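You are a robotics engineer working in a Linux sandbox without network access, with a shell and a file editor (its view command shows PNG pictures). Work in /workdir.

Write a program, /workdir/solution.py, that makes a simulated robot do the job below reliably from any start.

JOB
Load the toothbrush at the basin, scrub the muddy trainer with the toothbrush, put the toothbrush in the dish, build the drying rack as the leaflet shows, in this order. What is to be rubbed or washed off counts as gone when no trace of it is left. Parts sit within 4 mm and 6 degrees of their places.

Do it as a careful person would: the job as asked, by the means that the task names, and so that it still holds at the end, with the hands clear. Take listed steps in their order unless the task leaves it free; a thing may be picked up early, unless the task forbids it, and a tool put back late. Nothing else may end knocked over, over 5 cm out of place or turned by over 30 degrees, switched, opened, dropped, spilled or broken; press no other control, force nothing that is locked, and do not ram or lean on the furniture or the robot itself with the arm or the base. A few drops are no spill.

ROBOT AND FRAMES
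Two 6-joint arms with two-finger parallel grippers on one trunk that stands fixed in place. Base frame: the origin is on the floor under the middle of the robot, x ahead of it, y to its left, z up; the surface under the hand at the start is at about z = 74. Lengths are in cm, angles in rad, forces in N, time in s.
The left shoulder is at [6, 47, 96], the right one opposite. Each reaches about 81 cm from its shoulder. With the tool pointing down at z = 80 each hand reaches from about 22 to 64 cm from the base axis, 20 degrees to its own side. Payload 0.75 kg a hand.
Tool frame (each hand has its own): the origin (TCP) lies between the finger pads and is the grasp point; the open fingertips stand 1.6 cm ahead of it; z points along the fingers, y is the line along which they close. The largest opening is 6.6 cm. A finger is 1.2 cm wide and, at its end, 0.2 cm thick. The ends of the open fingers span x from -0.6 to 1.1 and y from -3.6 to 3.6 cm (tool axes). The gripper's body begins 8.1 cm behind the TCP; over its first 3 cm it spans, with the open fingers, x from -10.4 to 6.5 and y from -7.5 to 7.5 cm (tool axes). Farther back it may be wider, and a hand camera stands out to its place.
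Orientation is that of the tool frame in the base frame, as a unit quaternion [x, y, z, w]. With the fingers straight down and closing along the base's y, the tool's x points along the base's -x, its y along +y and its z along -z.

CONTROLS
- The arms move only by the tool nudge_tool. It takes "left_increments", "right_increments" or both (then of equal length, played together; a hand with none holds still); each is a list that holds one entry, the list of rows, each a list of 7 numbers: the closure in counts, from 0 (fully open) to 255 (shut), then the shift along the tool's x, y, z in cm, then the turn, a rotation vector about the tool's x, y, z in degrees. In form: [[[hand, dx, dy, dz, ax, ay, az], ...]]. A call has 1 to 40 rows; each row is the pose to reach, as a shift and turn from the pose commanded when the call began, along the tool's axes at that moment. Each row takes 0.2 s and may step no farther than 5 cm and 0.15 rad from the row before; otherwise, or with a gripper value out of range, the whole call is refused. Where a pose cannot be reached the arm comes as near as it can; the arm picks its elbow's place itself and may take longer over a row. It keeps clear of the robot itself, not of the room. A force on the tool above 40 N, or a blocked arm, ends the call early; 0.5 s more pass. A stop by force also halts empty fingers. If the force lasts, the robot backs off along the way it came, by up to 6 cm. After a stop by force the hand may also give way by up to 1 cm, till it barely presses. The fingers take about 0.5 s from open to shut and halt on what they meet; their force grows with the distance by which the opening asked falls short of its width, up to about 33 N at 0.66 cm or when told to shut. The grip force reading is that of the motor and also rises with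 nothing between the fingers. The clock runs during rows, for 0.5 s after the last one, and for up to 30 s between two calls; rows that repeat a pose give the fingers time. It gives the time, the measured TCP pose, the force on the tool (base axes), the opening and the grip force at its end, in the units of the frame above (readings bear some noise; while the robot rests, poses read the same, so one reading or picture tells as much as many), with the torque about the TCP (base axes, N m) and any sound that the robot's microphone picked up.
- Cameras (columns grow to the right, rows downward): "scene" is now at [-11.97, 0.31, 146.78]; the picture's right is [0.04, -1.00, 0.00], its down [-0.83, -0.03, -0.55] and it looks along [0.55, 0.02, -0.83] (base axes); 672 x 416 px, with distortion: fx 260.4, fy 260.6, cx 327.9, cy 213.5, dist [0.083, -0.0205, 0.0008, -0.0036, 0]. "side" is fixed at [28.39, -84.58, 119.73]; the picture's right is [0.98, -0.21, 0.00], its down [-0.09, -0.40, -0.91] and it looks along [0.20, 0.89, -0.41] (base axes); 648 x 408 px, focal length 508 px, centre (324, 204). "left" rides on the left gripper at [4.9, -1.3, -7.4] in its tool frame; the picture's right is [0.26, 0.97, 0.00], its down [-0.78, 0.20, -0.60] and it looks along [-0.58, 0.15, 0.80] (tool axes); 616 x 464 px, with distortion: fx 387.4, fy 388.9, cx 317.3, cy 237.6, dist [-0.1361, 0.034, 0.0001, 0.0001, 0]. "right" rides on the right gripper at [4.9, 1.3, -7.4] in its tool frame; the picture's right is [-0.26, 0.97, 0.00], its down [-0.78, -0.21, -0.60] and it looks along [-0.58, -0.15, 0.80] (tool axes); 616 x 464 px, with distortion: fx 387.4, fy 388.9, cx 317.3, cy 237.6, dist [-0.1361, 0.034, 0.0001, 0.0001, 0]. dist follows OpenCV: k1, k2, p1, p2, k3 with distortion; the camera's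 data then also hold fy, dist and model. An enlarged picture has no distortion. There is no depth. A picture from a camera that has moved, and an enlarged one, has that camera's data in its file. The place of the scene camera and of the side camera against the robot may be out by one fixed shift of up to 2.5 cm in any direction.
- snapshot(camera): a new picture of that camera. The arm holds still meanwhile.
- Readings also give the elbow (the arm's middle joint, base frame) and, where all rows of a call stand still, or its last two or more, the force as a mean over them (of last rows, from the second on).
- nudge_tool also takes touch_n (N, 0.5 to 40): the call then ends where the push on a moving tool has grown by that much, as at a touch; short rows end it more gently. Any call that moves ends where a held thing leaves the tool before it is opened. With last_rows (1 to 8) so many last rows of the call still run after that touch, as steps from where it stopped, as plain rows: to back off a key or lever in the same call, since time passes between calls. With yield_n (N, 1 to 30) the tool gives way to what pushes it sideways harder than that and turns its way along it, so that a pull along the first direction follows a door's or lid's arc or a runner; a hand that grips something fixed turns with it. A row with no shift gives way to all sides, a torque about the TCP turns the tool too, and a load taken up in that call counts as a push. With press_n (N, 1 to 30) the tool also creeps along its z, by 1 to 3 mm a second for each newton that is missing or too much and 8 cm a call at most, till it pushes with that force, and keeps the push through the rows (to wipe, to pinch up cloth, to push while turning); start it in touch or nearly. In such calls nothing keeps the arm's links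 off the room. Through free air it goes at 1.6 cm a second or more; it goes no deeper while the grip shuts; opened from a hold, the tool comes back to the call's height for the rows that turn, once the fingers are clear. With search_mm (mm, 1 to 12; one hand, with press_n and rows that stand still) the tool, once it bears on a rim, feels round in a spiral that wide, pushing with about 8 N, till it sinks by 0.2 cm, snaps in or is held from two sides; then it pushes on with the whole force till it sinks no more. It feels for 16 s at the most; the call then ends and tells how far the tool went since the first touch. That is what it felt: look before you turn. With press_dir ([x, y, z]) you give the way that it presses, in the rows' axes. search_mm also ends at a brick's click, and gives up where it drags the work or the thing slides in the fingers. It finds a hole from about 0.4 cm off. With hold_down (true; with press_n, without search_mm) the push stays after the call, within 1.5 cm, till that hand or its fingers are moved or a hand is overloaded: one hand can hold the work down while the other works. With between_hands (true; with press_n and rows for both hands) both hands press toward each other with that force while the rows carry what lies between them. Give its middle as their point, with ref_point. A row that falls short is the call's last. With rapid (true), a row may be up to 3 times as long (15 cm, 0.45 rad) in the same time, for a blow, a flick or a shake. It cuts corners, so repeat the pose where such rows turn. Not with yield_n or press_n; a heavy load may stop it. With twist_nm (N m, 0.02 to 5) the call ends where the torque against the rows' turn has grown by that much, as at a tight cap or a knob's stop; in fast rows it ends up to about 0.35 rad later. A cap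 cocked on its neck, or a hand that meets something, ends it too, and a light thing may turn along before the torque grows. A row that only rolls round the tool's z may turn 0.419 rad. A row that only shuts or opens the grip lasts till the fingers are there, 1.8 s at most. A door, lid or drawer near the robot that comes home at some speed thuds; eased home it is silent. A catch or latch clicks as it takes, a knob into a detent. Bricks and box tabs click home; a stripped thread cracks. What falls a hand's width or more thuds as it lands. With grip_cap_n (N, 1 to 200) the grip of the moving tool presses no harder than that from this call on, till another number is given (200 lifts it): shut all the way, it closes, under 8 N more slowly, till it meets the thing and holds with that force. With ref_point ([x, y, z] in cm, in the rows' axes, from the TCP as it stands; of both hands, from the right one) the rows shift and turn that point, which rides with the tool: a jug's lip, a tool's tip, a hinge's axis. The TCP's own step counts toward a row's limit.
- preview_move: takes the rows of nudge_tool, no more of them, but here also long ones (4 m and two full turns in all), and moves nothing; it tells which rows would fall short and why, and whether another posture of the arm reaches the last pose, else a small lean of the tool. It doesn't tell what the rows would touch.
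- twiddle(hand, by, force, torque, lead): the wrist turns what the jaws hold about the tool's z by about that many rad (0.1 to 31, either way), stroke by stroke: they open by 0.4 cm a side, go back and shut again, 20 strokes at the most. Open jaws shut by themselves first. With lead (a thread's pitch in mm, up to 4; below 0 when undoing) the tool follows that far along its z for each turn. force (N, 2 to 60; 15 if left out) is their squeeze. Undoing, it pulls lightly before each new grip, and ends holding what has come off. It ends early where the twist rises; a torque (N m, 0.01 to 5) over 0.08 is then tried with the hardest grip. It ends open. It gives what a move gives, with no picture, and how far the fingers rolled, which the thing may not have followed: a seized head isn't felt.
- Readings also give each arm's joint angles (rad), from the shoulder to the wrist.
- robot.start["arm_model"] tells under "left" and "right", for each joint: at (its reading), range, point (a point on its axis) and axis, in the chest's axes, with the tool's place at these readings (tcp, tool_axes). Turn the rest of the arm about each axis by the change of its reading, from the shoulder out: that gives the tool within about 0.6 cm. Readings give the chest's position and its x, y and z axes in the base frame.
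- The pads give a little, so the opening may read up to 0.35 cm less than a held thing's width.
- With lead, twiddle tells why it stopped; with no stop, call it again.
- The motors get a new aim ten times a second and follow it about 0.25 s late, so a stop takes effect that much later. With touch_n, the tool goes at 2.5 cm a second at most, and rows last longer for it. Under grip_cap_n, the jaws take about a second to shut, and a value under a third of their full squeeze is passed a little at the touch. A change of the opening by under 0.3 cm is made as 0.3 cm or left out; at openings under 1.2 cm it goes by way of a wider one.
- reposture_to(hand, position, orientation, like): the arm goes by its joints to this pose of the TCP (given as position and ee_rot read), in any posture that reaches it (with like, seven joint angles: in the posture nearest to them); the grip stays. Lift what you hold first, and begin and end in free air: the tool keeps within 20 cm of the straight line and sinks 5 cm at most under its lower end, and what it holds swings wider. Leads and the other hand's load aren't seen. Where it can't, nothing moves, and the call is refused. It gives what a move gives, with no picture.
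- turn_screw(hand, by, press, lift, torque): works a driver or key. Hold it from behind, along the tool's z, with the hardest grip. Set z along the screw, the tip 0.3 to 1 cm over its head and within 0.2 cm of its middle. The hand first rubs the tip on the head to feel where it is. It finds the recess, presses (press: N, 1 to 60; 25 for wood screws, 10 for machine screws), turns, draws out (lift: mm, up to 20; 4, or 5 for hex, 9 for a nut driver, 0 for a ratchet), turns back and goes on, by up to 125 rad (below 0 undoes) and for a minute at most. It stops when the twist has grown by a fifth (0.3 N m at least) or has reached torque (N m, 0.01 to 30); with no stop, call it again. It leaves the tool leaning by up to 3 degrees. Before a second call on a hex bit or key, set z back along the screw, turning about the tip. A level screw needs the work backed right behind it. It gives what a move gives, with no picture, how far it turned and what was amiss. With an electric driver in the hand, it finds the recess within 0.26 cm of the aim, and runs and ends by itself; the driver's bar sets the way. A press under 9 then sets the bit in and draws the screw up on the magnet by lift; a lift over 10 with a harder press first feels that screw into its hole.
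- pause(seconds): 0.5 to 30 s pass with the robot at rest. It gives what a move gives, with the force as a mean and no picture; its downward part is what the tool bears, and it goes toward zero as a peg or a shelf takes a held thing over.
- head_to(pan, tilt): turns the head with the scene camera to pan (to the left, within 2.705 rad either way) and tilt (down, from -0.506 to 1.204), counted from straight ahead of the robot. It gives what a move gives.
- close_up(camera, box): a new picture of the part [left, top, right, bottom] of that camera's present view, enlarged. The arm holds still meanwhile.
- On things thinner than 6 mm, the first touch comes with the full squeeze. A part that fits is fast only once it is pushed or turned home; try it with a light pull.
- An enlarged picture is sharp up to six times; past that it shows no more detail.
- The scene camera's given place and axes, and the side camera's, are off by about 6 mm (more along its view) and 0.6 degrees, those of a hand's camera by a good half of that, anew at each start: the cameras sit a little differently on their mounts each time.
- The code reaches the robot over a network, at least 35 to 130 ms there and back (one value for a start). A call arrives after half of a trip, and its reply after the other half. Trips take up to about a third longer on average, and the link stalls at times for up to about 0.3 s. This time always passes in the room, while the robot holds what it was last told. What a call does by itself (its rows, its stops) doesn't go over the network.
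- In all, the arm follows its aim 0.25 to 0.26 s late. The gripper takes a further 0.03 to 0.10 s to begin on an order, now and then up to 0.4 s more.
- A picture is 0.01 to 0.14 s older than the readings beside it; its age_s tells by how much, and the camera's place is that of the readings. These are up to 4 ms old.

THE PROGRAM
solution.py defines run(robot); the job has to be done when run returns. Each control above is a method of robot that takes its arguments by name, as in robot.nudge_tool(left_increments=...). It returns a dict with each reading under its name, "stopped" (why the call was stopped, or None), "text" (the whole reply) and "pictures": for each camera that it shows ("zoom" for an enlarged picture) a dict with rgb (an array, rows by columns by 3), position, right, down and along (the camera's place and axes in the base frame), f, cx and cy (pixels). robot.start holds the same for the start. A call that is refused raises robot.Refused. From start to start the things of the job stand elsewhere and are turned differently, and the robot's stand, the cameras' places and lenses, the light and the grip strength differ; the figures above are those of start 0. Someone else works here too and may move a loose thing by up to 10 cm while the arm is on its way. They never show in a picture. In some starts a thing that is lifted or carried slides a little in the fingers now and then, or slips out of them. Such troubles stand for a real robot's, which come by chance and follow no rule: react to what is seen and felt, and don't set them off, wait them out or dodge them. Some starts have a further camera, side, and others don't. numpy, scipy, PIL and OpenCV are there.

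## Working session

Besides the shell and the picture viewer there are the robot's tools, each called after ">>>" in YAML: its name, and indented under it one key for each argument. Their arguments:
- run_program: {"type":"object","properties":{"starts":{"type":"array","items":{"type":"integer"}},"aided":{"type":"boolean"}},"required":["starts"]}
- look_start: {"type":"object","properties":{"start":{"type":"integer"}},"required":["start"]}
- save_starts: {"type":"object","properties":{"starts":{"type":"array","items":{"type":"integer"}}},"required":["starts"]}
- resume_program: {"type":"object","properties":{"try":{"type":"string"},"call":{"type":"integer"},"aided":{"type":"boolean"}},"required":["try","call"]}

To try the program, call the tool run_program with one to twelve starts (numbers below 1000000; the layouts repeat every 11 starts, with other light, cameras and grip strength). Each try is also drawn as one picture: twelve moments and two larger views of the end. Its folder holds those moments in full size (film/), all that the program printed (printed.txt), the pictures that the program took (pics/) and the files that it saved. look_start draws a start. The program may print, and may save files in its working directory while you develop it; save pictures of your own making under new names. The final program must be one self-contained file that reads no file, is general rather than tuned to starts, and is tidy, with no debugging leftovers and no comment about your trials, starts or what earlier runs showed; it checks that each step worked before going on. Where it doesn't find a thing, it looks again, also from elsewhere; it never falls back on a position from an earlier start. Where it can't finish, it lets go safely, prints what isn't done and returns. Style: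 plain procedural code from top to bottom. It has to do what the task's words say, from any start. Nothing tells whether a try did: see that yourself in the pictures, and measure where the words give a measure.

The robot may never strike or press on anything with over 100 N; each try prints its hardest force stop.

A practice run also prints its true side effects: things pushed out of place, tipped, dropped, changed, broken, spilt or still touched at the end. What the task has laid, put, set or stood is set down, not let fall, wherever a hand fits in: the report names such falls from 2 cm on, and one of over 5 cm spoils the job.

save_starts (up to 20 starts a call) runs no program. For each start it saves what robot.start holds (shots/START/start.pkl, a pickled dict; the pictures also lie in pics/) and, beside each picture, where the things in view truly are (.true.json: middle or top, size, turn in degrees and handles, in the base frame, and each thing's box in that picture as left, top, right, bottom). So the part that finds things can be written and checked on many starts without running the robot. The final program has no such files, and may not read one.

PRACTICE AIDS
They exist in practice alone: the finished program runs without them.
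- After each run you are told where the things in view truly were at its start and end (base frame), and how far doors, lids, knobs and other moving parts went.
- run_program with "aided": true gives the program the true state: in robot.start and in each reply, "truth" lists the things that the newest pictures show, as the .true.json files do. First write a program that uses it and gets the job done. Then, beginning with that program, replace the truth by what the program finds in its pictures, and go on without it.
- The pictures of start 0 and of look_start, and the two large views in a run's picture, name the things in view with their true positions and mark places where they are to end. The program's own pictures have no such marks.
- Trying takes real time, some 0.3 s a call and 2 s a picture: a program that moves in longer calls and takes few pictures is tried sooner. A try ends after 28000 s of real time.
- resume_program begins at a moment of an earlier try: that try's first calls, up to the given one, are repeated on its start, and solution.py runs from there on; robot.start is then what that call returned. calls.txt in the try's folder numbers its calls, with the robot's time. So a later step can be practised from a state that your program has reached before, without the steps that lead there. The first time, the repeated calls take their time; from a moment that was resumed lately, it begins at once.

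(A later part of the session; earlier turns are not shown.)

```bash
cd /workdir; ls dev runs; wc -l dev/p?_*.py; cat dev/build.sh
```

```text
dev:
an_move.py
armfit.py
armfit2.py
armfit3.py
ba1.py
ba2.py
ba_0.pkl
ba_6.pkl
ba_7.pkl
ba_all.pkl
build.sh
cam.py
colstat.py
crops.py
crops2.py
d_aid.py
dv.py
dv2.py
fing.py
fric.py
kin.py
leaf.py
leaf_rect.png
leafchk.py
p1_geom.py
p2_shapes.py
p3_see.py
p4_arm.py
p5_find.py
p6_plan.py
p7_job.py
rests.py
shapes_dev.py
t_move.py
t_ready.py
t_spot.py
theta.pkl
v1.py

runs:
002_start0
003_start0
004_start0
005_start0
006_start0
007_start0
007_start6
007_start7
008_start7
009_start7
010_start0
010_start5
010_start8
  129 dev/p1_geom.py
  139 dev/p2_shapes.py
  192 dev/p3_see.py
  180 dev/p4_arm.py
  272 dev/p5_find.py
  103 dev/p6_plan.py
   68 dev/p7_job.py
 1083 total
#!/bin/bash
# usage: build.sh [extra files]  -> /workdir/solution.py
cd /workdir/dev; cat $(ls p[0-9]_*.py) "$@" > ../solution.py; python3 -m py_compile ../solution.py && wc -l ../solution.py
```

```bash
cd /workdir/dev; cat p1_geom.py p2_shapes.py
```

```text
import cv2
import numpy as np
from scipy import ndimage
from scipy.spatial import ConvexHull, cKDTree
from scipy.spatial.transform import Rotation

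TABLE = 74.0
DECK_X, DECK_Z = 16.5, 83.5
DEG = np.pi / 180
SIDE = {'left': -1.0, 'right': 1.0}


class Trouble(Exception):
    """A step didn't work out."""


# ---------------------------------------------------------------- geometry

def turn(vector):
    return cv2.Rodrigues(np.array(vector, float))[0]


def turn_of(R):
    return Rotation.from_matrix(R).as_rotvec()


def rx(a):
    c, s = np.cos(a), np.sin(a)
    return np.array([[1, 0, 0], [0, c, -s], [0, s, c]])


def ry(a):
    c, s = np.cos(a), np.sin(a)
    return np.array([[c, 0, s], [0, 1, 0], [-s, 0, c]])


def rz(a):
    c, s = np.cos(a), np.sin(a)
    return np.array([[c, -s, 0], [s, c, 0], [0, 0, 1]])


def pose(place=(0, 0, 0), R=np.eye(3)):
    T = np.eye(4)
    T[:3, :3], T[:3, 3] = R, place
    return T


def inverse(T):
    return pose(-T[:3, :3].T @ T[:3, 3], T[:3, :3].T)


def apply(T, points):
    return np.asarray(points, float) @ T[:3, :3].T + T[:3, 3]


def moved(T, step):
    """T shifted, and turned about its own origin, in base axes."""
    return pose(T[:3, 3] + step[:3], turn(step[3:]) @ T[:3, :3] if len(step) > 3 else T[:3, :3])


def gap(T, goal):
    """The step for which moved(T, step) is the goal."""
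    return np.r_[goal[:3, 3] - T[:3, 3], turn_of(goal[:3, :3] @ T[:3, :3].T)]


def raised(T, height):
    return moved(T, [0, 0, height])


def heading(T):
    return np.arctan2(T[1, 0], T[0, 0])


def length(v):
    return float(np.linalg.norm(v))


def aim(yaw, pitch=0.0, lean=0.0):
    """Fingers down, then pitched ahead and leant to the left of the heading yaw; degrees."""
    return rz(yaw * DEG) @ ry(-pitch * DEG) @ rx(lean * DEG) @ np.diag([-1.0, 1.0, -1.0])


# ---------------------------------------------------------------- the arm's joints

UPPER_ARM = np.array([5.955, 0.0, 30.0])
FOREARM, WRIST_TO_TCP = 30.0, 19.99
TOOL_AXES = np.array([[0, 0, 1.0], [0, 1, 0], [-1, 0, 0]])


def shoulder(hand):
    return np.array([6.0, -47.0 * SIDE[hand], 96.0])


def chain(hand, q):
    """The tool's pose, and each joint's place and axis, at the six joint angles q."""
    s = SIDE[hand]
    waist = rz(s * q[0])
    elbow = shoulder(hand) + waist @ ry(q[1]) @ UPPER_ARM
    fore = waist @ ry(q[1] + q[2] - np.pi / 2)
    wrist = elbow + fore[:, 0] * FOREARM
    rolled = fore @ rx(s * q[3])
    end = rolled @ ry(q[4]) @ rx(s * q[5])
    places = np.array([shoulder(hand), shoulder(hand), elbow, wrist, wrist, wrist])
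    axes = np.array([s * waist[:, 2], waist[:, 1], waist[:, 1], s * fore[:, 0], rolled[:, 1], s * end[:, 0]])
    return pose(wrist + end[:, 0] * WRIST_TO_TCP, end @ TOOL_AXES), places, axes


def jacobian(hand, q):
    T, places, axes = chain(hand, q)
    return np.c_[np.cross(axes, T[:3, 3] - places), axes].T


def stretch(hand, T):
    """The distance from the shoulder to the wrist at this pose of the tool."""
    return length(T[:3, 3] - T[:3, 2] * WRIST_TO_TCP - shoulder(hand))


def joints_for(hand, T):
    s, upper = SIDE[hand], length(UPPER_ARM)
    w = T[:3, 3] - T[:3, 2] * WRIST_TO_TCP - shoulder(hand)
    d = min(length(w), upper + FOREARM - 1e-6)
    bend = np.arctan2(UPPER_ARM[0], UPPER_ARM[2])
    waist = np.arctan2(w[1], w[0])
    lift = (np.pi / 2 - np.arctan2(w[2], np.hypot(w[0], w[1])) - bend
            - np.arccos(np.clip((upper ** 2 + d ** 2 - FOREARM ** 2) / (2 * upper * d), -1, 1)))
    elbow = np.pi + bend - np.arccos(np.clip((upper ** 2 + FOREARM ** 2 - d ** 2) / (2 * upper * FOREARM), -1, 1))
    M = (rz(waist) @ ry(lift + elbow - np.pi / 2)).T @ T[:3, :3] @ TOOL_AXES.T
    return np.array([s * waist, lift, elbow, s * np.arctan2(M[1, 0], -M[2, 0]),
                     np.arccos(np.clip(M[0, 0], -1, 1)), s * np.arctan2(M[0, 1], M[0, 2])])


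# ---------------------------------------------------------------- the things' shapes

# A shape is a list of convex pieces (drawing layer, tint, corner points), in cm in the thing's own frame.
# A tint's row holds the colour mix that falls at its border and the least fall that counts.
TEAL, WOOD, CLOTH, RED, YELLOW, GREEN, SOLE, LIT, BLACK, GREY, PLAIN, HIDING = range(12)
MASKING = (BLACK, HIDING)
UNTRACED = (GREY, PLAIN, HIDING)
TINTS = np.array([[-1, 1, 0, .015], [1, 0, -1, .02], [-1, 0, .4, .02], [1, -.5, -.5, .03], [.5, .5, -1, .03],
                  [0, 1, -1, .015], [0, 0, -1, .025], [.33, .33, .33, .008], [-.33, -.33, -.33, .025],
                  [0, 0, 0, 1], [0, 0, 0, 1], [0, 0, 0, 1]])

# The left trainer's upper, heel to toe: x, then seven y and seven z of each cross-section.
UPPER = np.array([
    [-12.61, -0.77, -0.88, 0.36, -0.05, -0.53, 1.07, 0.72, 3.22, 4.12, 5.4, 6.01, 5.55, 4.08, 3.2],
    [-12.04, -2.04, -1.96, -0.46, 0.05, 0.5, 2.12, 1.98, 3.16, 5.32, 8.26, 9.13, 8.35, 5.07, 3.1],
    [-11, -3.03, -2.99, -1.46, 0.04, 1.55, 3.02, 3.03, 3.13, 5.39, 8.87, 9.37, 8.79, 5.01, 3.13],
    [-9.5, -3.53, -3.56, -2.24, -0.01, 2.3, 3.57, 3.58, 3.11, 5.12, 8.28, 8.59, 8.18, 4.73, 3.14],
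    [-7.5, -3.56, -3.61, -2.66, 0.03, 2.72, 3.61, 3.66, 3.1, 4.94, 7.81, 7.91, 7.66, 4.75, 3.1],
    [-5, -3.38, -3.47, -2.79, 0.09, 2.79, 3.56, 3.61, 2.89, 4.83, 7.91, 7.67, 7.89, 4.94, 2.89],
    [-2.5, -3.35, -3.43, -2.46, 0.19, 2.18, 3.57, 3.68, 2.65, 5.09, 8.37, 8.3, 8.87, 5.18, 2.68],
    [-0.5, -3.56, -3.59, -2.16, 0.25, 2.1, 3.83, 3.85, 2.51, 5.1, 7.83, 8.32, 8.26, 4.91, 2.46],
    [2, -4.29, -4.19, -2.44, 0.22, 2.71, 4.29, 4.44, 2.31, 4.51, 6.52, 7.35, 6.29, 4.36, 2.22],
    [4.5, -4.54, -4.23, -2.65, 0.12, 3.48, 4.27, 4.49, 2.14, 3.84, 5.3, 6.07, 4.76, 3.56, 2.1],
    [7, -4.15, -3.85, -2.7, -0.05, 3.19, 3.71, 3.98, 2.12, 3.31, 4.45, 5, 3.72, 3.09, 2.12],
    [9, -3.73, -3.36, -2.48, -0.2, 2.57, 3.04, 3.36, 2.2, 3.1, 3.97, 4.33, 3.48, 2.96, 2.22],
    [10.6, -3.06, -2.72, -1.98, -0.31, 1.71, 2.24, 2.55, 2.52, 3.07, 3.66, 3.86, 3.51, 3.07, 2.52],
    [11.95, -1.91, -1.73, -1.27, -0.38, 0.55, 0.95, 1.31, 2.77, 2.99, 3.29, 3.45, 3.24, 3.02, 2.75],
    [12.33, -0.72, -0.96, -0.64, -0.43, -0.48, -0.24, 0.05, 2.95, 2.88, 2.78, 2.8, 2.74, 2.81, 2.91]])
# The left insole, heel to toe: x, inner edge, outer edge.
INSOLE = np.array([
    [-11.05, -10.7, -10, -9, -7.5, -5, -2.5, -0.5, 1.5, 3.5, 5.5, 7, 8.5, 10, 11.2, 12.8, 13.21],
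    [-0.15, -1.27, -1.94, -2.35, -2.49, -2.45, -2.4, -2.53, -3.08, -3.66, -3.96, -3.94, -3.77, -3.45, -3.01, -1.83, -1],
    [0.12, 1.25, 1.99, 2.45, 2.61, 2.68, 2.84, 3.12, 3.49, 3.83, 3.92, 3.71, 3.38, 2.89, 2.32, 0.79, -0.24]]).T
# The toothbrush, tail to head, bristles down: x, half width, z of the middle, half height.
HANDLE = np.array([[-9.15, -8.7, -7.5, -4, -1, 1.5, 4, 5.5, 6.5, 7.8, 8.8, 9.15],
                   [0.2, 0.64, 0.63, 0.55, 0.63, 0.36, 0.23, 0.38, 0.67, 0.63, 0.53, 0.22],
                   [0.5, 0.36, 0.38, 0.35, 0.32, 0.44, 0.48, 0.49, 0.48, 0.49, 0.45, 0.55],
                   [0.1, 0.5, 0.41, 0.43, 0.45, 0.32, 0.29, 0.31, 0.33, 0.29, 0.4, 0.09]]).T


def box(xs, ys, zs):
    return np.array([[x, y, z] for x in xs for y in ys for z in zs], float)


def ring(radius, count=16):
    a = np.arange(count) * 2 * np.pi / count
    return radius * np.c_[np.cos(a), np.sin(a)]


def rounded(half_x, half_y, radius, z):
    return np.array([[sx * (half_x - radius + radius * np.cos(a)), sy * (half_y - radius + radius * np.sin(a)), z]
                     for sx in (-1, 1) for sy in (-1, 1) for a in np.linspace(0, np.pi / 2, 4)])


def loft(sections, tint, layer=0):
    return [(layer, tint, np.r_[a, b]) for a, b in zip(sections, sections[1:])]


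def tray_shape():
    shape = [(-4, GREY, np.r_[rounded(14.7, 14.7, 1.4, 0), rounded(15, 15, 1.6, 1.6)]),
             (-2, GREY, box((-12.5, 12.5), (-.2, .2), (.3, 1.6))), (-1, LIT, box((-12.46, 12.46), (-.19, .19), [1.92]))]
    shape += [(-3, LIT, box((x - .27, x + .27), (-11.15, 11.15), [.82])) for x in range(-12, 13, 2)]
    for place in box((-6, 6), (-13.2, 13.2), [0]):
        shape.append((-2, GREY, box((-1.1, 1.1), (-.95, .95), (.3, 2.8)) + place))
        for k in (-1, 1):
            shape += [(-1, LIT, box((-1.03, 1.03), (k * .63, k * .94), [2.76]) + place),
                      (-1, LIT, box((k * .73, k * 1.03), (-.94, .94), [2.76]) + place)]
    return shape


def frame_shape():
    shape, ys = [(0, TEAL, box((-5.5, 5.5), (-.42, .42), (z - .65, z + .65))) for z in (5.16, 12.16)], (-.52, .52)
    for x in (-6, 6):
        pieces = [np.r_[box((-.4, .4), ys, [0]), box((-.66, .66), ys, (.3, 7))], box((-.66, .66), ys, (6.9, 14.3)),
                  box((-1.26, 1.26), ys, (14.21, 15.13))]
        pieces += [np.r_[box((k * .69, k * 1.26), ys, (15, 15.94)), box((k * .92, k * 1.26), ys, [16.39])]
                   for k in (-1, 1)]
        shape += [(0, TEAL, piece + (x, 0, 0)) for piece in pieces]
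    return shape


def rail_shape():
    rod = loft([np.insert(ring(.58, 24), 1, y, 1) for y in np.linspace(-14, 14, 5)], WOOD)
    return rod + [(0, TEAL, box((-.82, .82), (k * 14.06, k * 15.1), (-.82, .82))) for k in (-1, 1)]


def insole_shape(side):
    return loft([box([x], (side * a, side * b), [.4]) for x, a, b in INSOLE], SOLE, 0.5)


def trainer_shape(side):
    upper = [np.c_[np.full(7, row[0]), side * row[1:8], row[8:]] for row in UPPER]
    sole = [np.r_[box([row[0] * 1.03], [side * (row[1] - .35)], (0, row[8])),
                  box([row[0] * 1.03], [side * (row[7] + .35)], (0, row[14]))] for row in UPPER]
    return loft(upper, CLOTH) + loft(sole, PLAIN, -0.5) + [(0, PLAIN, box((-12.4, -11), (-.6, .6), (9, 10.6)))]


def brush_shape():
    handle = loft([np.c_[np.full(12, x), ring(1, 12) * (w, h) + (0, z)] for x, w, z, h in HANDLE], GREEN, 0.2)
    return handle + [(0.1, PLAIN, box((6.3, 8.8), (-.5, .5), (-.75, .2)))]


def brush_rest_shape():
    return [(-2, TEAL, box((-6.5, 6.5), (-1.5, 1.5), (0, .3)))] + [
        (-1, TEAL, box((x - .35, x + .35), (-1.3, 1.3), (.3, 2.1))) for x in (-5.9, 5.9)]


def insole_rest_shape():
    return [(-2, WOOD, box((-8.5, 8.5), (-.6, .6), (0, 1.2)))] + [
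        (-1, WOOD, box((x - .6, x + .6), (-10, 10), (0, 1.6))) for x in (-8.35, 1.5, 8.35)]


def basin_shape():
    rings = [np.c_[ring(r, 48), np.full(48, z)] for r, z in ((4.75, 0), (5.95, 1.3), (6.88, 3.3), (7.47, 6.01))]
    return [(0, RED, np.concatenate(rings))]


def dish_shape():
    return [(-1, YELLOW, np.r_[rounded(11.25, 4.02, 1.33, 1.44), rounded(11.03, 3.72, 1.33, 0)])]


def finger_shape(width, tint):
    shape = []
    for k in (-1, 1):
        y = k * (width / 2 + np.array([0, .17, .69, 3.17, 2.79, .76, 2.86]))
        shape.append((1, tint, np.r_[box((-.22, .78), y[:2], [1.6]), box([-2.73], y[2:4], [-5.5]),
                                     box([2.23], y[[2, 4]], [-5.5])]))
        shape.append((2, HIDING, np.concatenate([np.insert(ring(.8) + (2.47, -5.61), 1, v, 1) for v in y[5:]])))
    return shape


def hand_shape():
    """The gripper behind its fingers: slide, finger roots, motor, bracket and camera."""
    return [(2, HIDING, piece) for piece in (
        box((-3.2, 3.2), (-7.5, 7.5), (-10.8, -8.1)), box((-2.8, 2.8), (-6.5, 6.5), (-8.1, -5.5)),
        box((-3.8, 3.8), (-3.5, 3.5), (-23.5, -10.8)), box((-11, 0), (-2.5, 2.5), (-15, -9)),
        box((3, 6.6), (-2.4, 2.4), (-9.8, -6.8)))]
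```

```bash
cd /workdir/dev; cat p3_see.py p4_arm.py
```

```text
# ---------------------------------------------------------------- fitting shapes to pictures

def camera_pose(picture):
    u, _, vt = np.linalg.svd(np.array([picture['right'], picture['down'], picture['along']], float).T)
    return pose(picture['position'], u @ vt)


def white_of(rgb):
    """The colour of the bright, nearly colourless parts of a picture: mostly the table."""
    pixels = cv2.blur(rgb, (5, 5))[::4, ::4].reshape(-1, 3).astype(float) + 1
    pixels = pixels[pixels.min(1) > np.percentile(pixels.min(1), 80)]
    return np.median(pixels, axis=0)


def make_view(picture, body, mount, white=None):
    """A picture freed of distortion and colour cast; its camera lies at body['T'] @ mount."""
    rgb = picture['rgb']
    f, centre = np.array([picture['f'], picture.get('fy', picture['f'])]), np.array([picture['cx'], picture['cy']])
    image = rgb.astype(np.float32) / np.float32(white_of(rgb) if white is None else white)
    valid = np.ones(rgb.shape[:2], np.uint8)
    if 'dist' in picture:
        K = np.array([[f[0], 0, centre[0]], [0, f[1], centre[1]], [0, 0, 1]])
        margin = 24 if picture['dist'][0] < 0 else 0
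        centre = centre + margin
        wide = np.array([[f[0], 0, centre[0]], [0, f[1], centre[1]], [0, 0, 1]])
        size = (rgb.shape[1] + 2 * margin, rgb.shape[0] + 2 * margin)
        maps = cv2.initUndistortRectifyMap(K, np.array(picture['dist'], float), None, wide, size, cv2.CV_32FC1)
        image = cv2.remap(image, *maps, cv2.INTER_LINEAR, borderMode=cv2.BORDER_REPLICATE)
        valid = cv2.remap(valid, *maps, cv2.INTER_NEAREST)
    valid = cv2.erode(valid, np.ones((7, 7), np.uint8), borderValue=0) > 0
    return dict(image=cv2.GaussianBlur(image, (0, 0), 0.8), valid=valid, f=f, centre=centre, body=body, mount=mount)


def eye(view):
    return view['body']['T'] @ view['mount']


def project(view, points):
    local = apply(inverse(eye(view)), points)
    return local[..., :2] / np.maximum(local[..., 2:], 1e-3) * view['f'] + view['centre']


def rays(view, pixels):
    flat = (np.reshape(pixels, (-1, 2)) - view['centre']) / view['f']
    return np.c_[flat, np.ones(len(flat))] @ eye(view)[:3, :3].T


def on_level(view, pixels, z):
    origin, way = eye(view)[:3, 3], rays(view, pixels)
    return origin + way * ((z - origin[2]) / np.minimum(way[:, 2:], -1e-3))


def sample(image, pixels, outside=0):
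    pixels = np.float32(pixels)
    index = np.rint(pixels).astype(int)
    inside = (index >= 0).all(-1) & (index[..., 0] < image.shape[1]) & (index[..., 1] < image.shape[0])
    index[~inside] = 0
    return np.where(inside, image[index[..., 1], index[..., 0]], outside)


def paint(view, things):
    """Draws the things far to near. Gives each pixel's thing and tint, and the outlines of the convex pieces."""
    height, width = view['valid'].shape
    to_camera = inverse(eye(view))
    pieces = []
    for number, thing in enumerate(things):
        T = to_camera @ thing['T']
        for layer, tint, own in thing['shape']:
            local = apply(T, own)
            near = local[:, 2] < 1.0
            if near.all():
                continue
            if near.any():
                a, b = np.repeat(local[~near], near.sum(), 0), np.tile(local[near], ((~near).sum(), 1))
                local = np.r_[local[~near], a + (b - a) * (a[:, 2:] - 1.0) / (a[:, 2:] - b[:, 2:])]
            pixels = local[:, :2] / local[:, 2:] * view['f'] + view['centre']
            if (pixels.max(0) < 0).any() or (pixels.min(0) > (width, height)).any():
                continue
            hull = cv2.convexHull(np.float32(pixels), returnPoints=False)[:, 0]
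            pieces.append((layer, -length(local.mean(0)), number, tint, pixels[hull], local[hull]))
    pieces.sort(key=lambda piece: piece[:2])
    labels = np.full((height, width), -1, np.int32)
    for _, _, number, tint, pixels, _ in pieces:
        cv2.fillConvexPoly(labels, np.int32(np.rint(pixels * 16)), number * len(TINTS) + tint, shift=4)
    return labels, [piece[2:] for piece in pieces]


def outline(view, things, spacing=6.0):
    """Points along the visible borders of the things: thing, tint, place in its own frame, pixel, normal, weight."""
    labels, pieces = paint(view, things)
    pieces = [piece for piece in pieces if piece[1] not in UNTRACED]
    if not pieces:
        return None
    number, tint = (np.concatenate([np.full(len(piece[2]), piece[k]) for piece in pieces]) for k in (0, 1))
    a, A = (np.concatenate([piece[k] for piece in pieces]) for k in (2, 3))
    b, B = (np.concatenate([np.roll(piece[k], -1, 0) for piece in pieces]) for k in (2, 3))
    size = np.linalg.norm(b - a, axis=1) + 1e-9
    count = np.clip(np.ceil(size / spacing), 1, 600).astype(int)
    edge = np.repeat(np.arange(len(a)), count)
    s = ((np.arange(len(edge)) - np.repeat(np.cumsum(count) - count, count) + 0.5) / count[edge])[:, None]
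    pixel = a[edge] + (b - a)[edge] * s
    normal = ((b - a) / size[:, None])[edge] @ np.array([[0, -1.0], [1, 0]])
    t = s * A[edge, 2:] / (s * A[edge, 2:] + (1 - s) * B[edge, 2:])
    place = apply(eye(view), A[edge] + (B - A)[edge] * t)
    number, tint = number[edge], tint[edge]
    keep = sample(view['valid'], pixel, False) & (sample(labels, pixel - normal, -1) == number * len(TINTS) + tint)
    for reach in (2.0, 3.5):
        beyond = sample(labels, pixel + reach * normal, -1)
        keep &= (beyond < 0) | ((beyond % len(TINTS) != tint) & ~np.isin(beyond % len(TINTS), MASKING))
    own = np.empty_like(place)
    for k, thing in enumerate(things):
        own[number == k] = apply(inverse(thing['T']), place[number == k])
    weight = np.minimum(size / count, spacing)[edge]
    return dict(number=number[keep], tint=tint[keep], own=own[keep], pixel=pixel[keep], normal=normal[keep],
                weight=weight[keep]) if keep.any() else None


def find_borders(view, points, span):
    """How far along each normal the picture has the border of that tint, and whether it has one."""
    steps = np.arange(-span - 1.0, span + 1.01, 0.5)
    where = np.float32(points['pixel'][:, None] + steps[None, :, None] * points['normal'][:, None])
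    colours = cv2.remap(view['image'], where[..., 0], where[..., 1], cv2.INTER_LINEAR, borderMode=cv2.BORDER_REPLICATE)
    profile = np.einsum('nsc,nc->ns', colours, TINTS[points['tint'], :3])
    fall = (profile[:, :-2] - profile[:, 2:]) / TINTS[points['tint'], 3:]
    steps = steps[1:-1]
    peak = (fall[:, 1:-1] >= fall[:, :-2]) & (fall[:, 1:-1] > fall[:, 2:]) & (fall[:, 1:-1] > 1)
    merit = peak * np.minimum(fall[:, 1:-1], 6) * np.exp(-0.5 * (steps[1:-1] / (0.7 * span)) ** 2)
    best, rows = merit.argmax(1) + 1, np.arange(len(fall))
    before, top, after = fall[rows, best - 1], fall[rows, best], fall[rows, best + 1]
    shift = 0.25 * (before - after) / np.minimum(before - 2 * top + after, -1e-6)
    return steps[best] + np.clip(shift, -0.5, 0.5), merit.max(1) > 0


def fit(views, things, free, spans=(12, 8, 5, 3, 3), only=None):
    """Moves the free bodies, each given with the spread of its present pose, till the outlines fit the pictures.

    Gives, for each thing, the length of outline in view (pixels) and the share of it that fits, and the covariance.
    """
    bodies = [body for body, _ in free]
    start = [body['T'].copy() for body in bodies]
    prior = np.concatenate([1 / np.maximum(spread, 1e-6) ** 2 for _, spread in free]) if free else np.zeros(0)
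    slot = {id(body): 6 * k for k, body in enumerate(bodies)}
    used = np.array([only is None or any(thing is one for one in only) for thing in things])
    normal_matrix = np.diag(prior)
    for span in spans:
        seen, good, terms = np.zeros(len(things)), np.zeros(len(things)), []
        for view in views:
            points = outline(view, things)
            if points is None:
                continue
            offset, found = find_borders(view, points, span)
            seen += np.bincount(points['number'], points['weight'], len(things))
            good += np.bincount(points['number'], points['weight'] * (found & (np.abs(offset) < 1.8)), len(things))
            found &= used[points['number']]
            points = {key: value[found] for key, value in points.items()}
            terms.append((view, points, points['pixel'] + offset[found, None] * points['normal']))
        for _ in range(3 if free else 0):
            normal_matrix = np.diag(prior)
            pull = prior * np.concatenate([gap(body['T'], T) for body, T in zip(bodies, start)])
            for view, points, target in terms:
                miss, rows, depth = border_terms(view, things, points, target, slot)
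                noise = np.hypot(0.6, 0.02 * view['f'][0] / depth)
                trust = points['weight'] / 40 / noise ** 2 / (1 + (miss / np.maximum(0.3 * span, noise)) ** 2) ** 2
                normal_matrix = normal_matrix + (rows.T * trust) @ rows
                pull = pull + rows.T @ (trust * miss)
            step = np.linalg.solve(normal_matrix, pull)
            for k, body in enumerate(bodies):
                body['T'] = moved(body['T'], step[6 * k:6 * k + 6])
    return dict(seen=seen, share=good / np.maximum(seen, 1), cover=np.linalg.inv(normal_matrix) if free else None)


def border_terms(view, things, points, target, slot):
    """Each border point's miss in pixels, and how the bodies' steps change it."""
    poses = np.array([thing['T'] for thing in things])[points['number']]
    place = np.einsum('nij,nj->ni', poses[:, :3, :3], points['own']) + poses[:, :3, 3]
    camera = eye(view)
    local = apply(inverse(camera), place)
    flat, depth = local[:, :2] / local[:, 2:], local[:, 2]
    miss = ((target - flat * view['f'] - view['centre']) * points['normal']).sum(1)
    scaled = points['normal'] * view['f'] / depth[:, None]
    way = np.c_[scaled, -(scaled * flat).sum(1)] @ camera[:3, :3].T
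    rows = np.zeros((len(place), 6 * len(slot)))
    for k, thing in enumerate(things):
        if id(thing) in slot:
            mine, at = points['number'] == k, slot[id(thing)]
            rows[mine, at:at + 6] += np.c_[way[mine], np.cross(place[mine] - thing['T'][:3, 3], way[mine])]
    if id(view['body']) in slot:
        at = slot[id(view['body'])]
        rows[:, at:at + 6] -= np.c_[way, np.cross(place - view['body']['T'][:3, 3], way)]
    return miss, rows, depth


# ---------------------------------------------------------------- the arms

LOWEST = np.array([-2.95, -1.7, 0.2, -2.95, 0.2, -2.95])
HIGHEST = np.array([2.95, 1.15, 2.95, 2.95, 2.1, 2.95])
MOST_STRETCH = 59.3
FRICTION = np.array([0.2, 1.07, 0.5, 0.2, 0.27, 0.21]) * DEG
LEAST_MOVE = np.array([0.04, 0.04, 0.05, 0.1, 0.1, 0.15]) * DEG
# How far the six joint readings, the shoulder's place and its tilt may be out.
ERROR_SPREAD = np.r_[[3 * DEG] * 6, [1.2] * 3, [0.5 * DEG] * 2]
OPEN = 6.6


def read_tool(reply, hand):
    return pose(reply[hand + '_position'], Rotation.from_quat(reply[hand + '_ee_rot']).as_matrix())


def new_arm(hand, start):
    mount = inverse(read_tool(start, hand)) @ camera_pose(start['pictures'][hand])
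    return dict(hand=hand, errors=np.zeros(11), cover=np.diag(ERROR_SPREAD ** 2), looks=[], mount=mount, order=None,
                edges=np.array([-FRICTION, FRICTION]), opening=OPEN, held=None)


def take_readings(world, reply):
    """Keeps each arm's joint angles, sharpened by the finer reading of the tool's pose, and its jaws' width."""
    weights = 1 / np.r_[[0.015] * 3, [0.0008] * 3]
    for hand, arm in world['arms'].items():
        q = np.delete(reply[hand + '_joint angles'], 2)
        A = jacobian(hand, q) * weights[:, None]
        miss = gap(chain(hand, q)[0], read_tool(reply, hand)) * weights
        arm['q'] = q + np.linalg.solve(A.T @ A + np.eye(6) / 0.0007 ** 2, A.T @ miss)
        arm['width'] = reply[hand + '_gripper_width']
        if arm['held']:
            arm['held']['T'] = tool(arm) @ inverse(arm['grasp'])
    return reply


def footing(arm):
    errors, centre = arm['errors'], shoulder(arm['hand'])
    return pose(centre + errors[6:9], turn([errors[9], errors[10], 0])) @ pose(-centre)


def tool(arm, q=None):
    """Where the tool truly is at these joint readings."""
    return footing(arm) @ chain(arm['hand'], (arm['q'] if q is None else q) + arm['errors'][:6])[0]


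def joints_to(arm, T):
    """The joint readings at which the tool truly is at T, or as near as it gets."""
    return joints_for(arm['hand'], inverse(footing(arm)) @ T) - arm['errors'][:6]


def ease(arm, T):
    """How well the arm reaches T: under 0 not at all, 1 with room to spare."""
    q = joints_to(arm, T)
    as_read = length(UPPER_ARM + ry(q[2] - np.pi / 2)[:, 0] * FOREARM)
    reach = max(as_read, stretch(arm['hand'], inverse(footing(arm)) @ T))
    return min((MOST_STRETCH - reach) / 4, (q - LOWEST).min() / 0.3, (HIGHEST - q).min() / 0.3, 1.0)


def error_terms(arm, q):
    """How the tool's pose changes with each of the arm's errors."""
    J = jacobian(arm['hand'], q + arm['errors'][:6])
    lever = tool(arm, q)[:3, 3] - shoulder(arm['hand'])
    return np.c_[J, np.eye(6)[:, :3], np.r_[np.cross(np.eye(3)[:2], lever).T, np.eye(3)[:, :2]]]


def calibrate(arm):
    """Fits the arm's errors to all that its camera has seen, the latest look counting most."""
    for _ in range(4):
        normal_matrix, pull = np.diag(ERROR_SPREAD ** -2.0), -arm['errors'] / ERROR_SPREAD ** 2
        for look in arm['looks']:
            slack = np.r_[[0.07] * 3, [0.15 * DEG] * 3] * (0.3 if look is arm['looks'][-1] else 1)
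            trust = np.linalg.inv(look['cover'] + np.diag(slack ** 2))
            miss, A = gap(tool(arm, look['q']), look['T']), error_terms(arm, look['q'])
            trust /= np.sqrt(1 + miss @ trust @ miss / 30)
            normal_matrix, pull = normal_matrix + A.T @ trust @ A, pull + A.T @ trust @ miss
        arm['errors'] = arm['errors'] + np.linalg.solve(normal_matrix, pull)
    arm['cover'] = np.linalg.inv(normal_matrix)


def doubt(arm, q):
    """The spread of the tool's true pose at these readings."""
    A = error_terms(arm, q)
    return np.sqrt(np.diag(A @ arm['cover'] @ A.T))


def sag(q):
    """How far the arm's own weight holds each joint from its order."""
    fore = q[1] + q[2] - np.pi / 2
    out = np.cos(q[4]) * np.cos(fore) - np.sin(q[4]) * np.cos(q[3]) * np.sin(fore)
    down = np.sin(q[4]) * np.cos(fore) + np.cos(q[4]) * np.cos(q[3]) * np.sin(fore)
    return -DEG * np.array([0, 1.2 * np.sin(q[1] + 0.2) + 0.68 * np.cos(fore) + 0.33 * out, 0.37 * np.cos(fore), 0,
                            0.3 * (np.cos(q[4]) * np.cos(q[3]) * np.cos(fore) - np.sin(q[4]) * np.sin(fore)), 0])


def closure(opening):
    return float(np.interp(opening, [0, 2.51, 4.48, OPEN], [255, 160, 80, 0]))


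def swing_to(world, arm, q):
    """Goes by the joints through free air; after it the arm's order is known."""
    T = chain(arm['hand'], q)[0]
    take_readings(world, world['robot'].reposture_to(
        hand=arm['hand'], position=T[:3, 3].tolist(), orientation=Rotation.from_matrix(T[:3, :3]).as_quat().tolist(),
        like=np.insert(q, 2, 0).tolist()))
    arm['order'] = q


def send(world, arm, orders, **options):
    """Plays joint orders as rows. Tells whether they ran to their end."""
    hand, poses = arm['hand'], [chain(arm['hand'], arm['order'])[0]]
    steps = [arm['order']]
    for order in orders:
        step = gap(poses[-1], chain(hand, order)[0])
        count = int(max(length(step[:3]) / 4.2, length(step[3:]) / 0.13)) + 1
        for q in np.linspace(steps[-1], order, count + 1)[1:]:
            steps.append(q)
            poses.append(chain(hand, q)[0])
    for first in range(0, len(poses) - 1, 40):
        local = [inverse(poses[first]) @ T for T in poses[first + 1:first + 41]]
        rows = [[closure(arm['opening']), *T[:3, 3].tolist(), *(turn_of(T[:3, :3]) / DEG).tolist()] for T in local]
        reply = take_readings(world, world['robot'].nudge_tool(**{hand + '_increments': [rows]}, **options))
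        arm['order'] = steps[first + len(rows)]
        if reply['stopped']:
            print('stopped:', reply['stopped'])
            arm['order'], arm['adrift'] = arm['q'] + sag(arm['q']), True
            return False
    return True


def follow(world, arm, path, pace=2.5, learn=True):
    """Leads the arm along a list of joint readings, at so many cm a row, against its weight and friction."""
    start = arm['q']
    path = np.array([start, *path])
    poses = [chain(arm['hand'], q)[0] for q in path]
    steps = np.array([gap(a, b) for a, b in zip(poses, poses[1:])])
    rows = np.max([np.linalg.norm(steps[:, :3], axis=1) / pace, np.linalg.norm(steps[:, 3:], axis=1) / pace * 20,
                   np.abs(np.diff(path, axis=0)).max(1) / pace * 20], axis=0)
    along = np.r_[0, np.cumsum(rows + 1e-9)]
    count = int(along[-1] + 2 * min(along[-1], 1.5)) + 1
    ramp = np.minimum(np.minimum(np.arange(count) + 1, np.arange(count, 0, -1) - 0.5), 3)
    goals = np.array([np.interp(np.cumsum(ramp) / ramp.sum() * along[-1], along, joint) for joint in path.T]).T
    lag, turning, way, orders = arm['order'] - start - sag(start), start.copy(), np.zeros(6), []
    for q in goals:
        moving = np.abs(q - turning) > LEAST_MOVE
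        way = np.where(moving, np.sign(q - turning), way)
        turning = np.where(moving, q, turning)
        lag = np.where(way > 0, arm['edges'][1], np.where(way < 0, arm['edges'][0], lag))
        orders.append(q + sag(q) + lag)
    done = send(world, arm, orders)
    if done and learn:
        change = np.clip(path[-1] - arm['q'], -0.6 * DEG, 0.6 * DEG) * np.abs(way)
        arm['edges'] += change * np.where([way < 0, way > 0], 0.5, 0.2)
    return done


def line(arm, goal, start=None):
    """The joint readings along the straight way to the goal."""
    start = tool(arm) if start is None else start
    step = gap(start, goal)
    count = int(max(length(step[:3]), length(step[3:]) * 20)) + 1
    return [joints_to(arm, moved(start, step * k / count)) for k in range(1, count + 1)]


def settle(world, arm, goal, within=0.05):
    """Corrects what friction has left, till the tool is within so many cm of the goal."""
    for _ in range(6):
        miss = gap(tool(arm), goal)
        if max(length(miss[:3]), length(miss[3:]) * 10) < within:
            return True
        if not follow(world, arm, line(arm, goal), 1.0):
            return False
    return length(gap(tool(arm), goal)[:3]) < 3 * within


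def set_jaws(world, arm, opening, **options):
    arm['opening'] = opening
    return send(world, arm, [arm['order']] * 3, **options)
```

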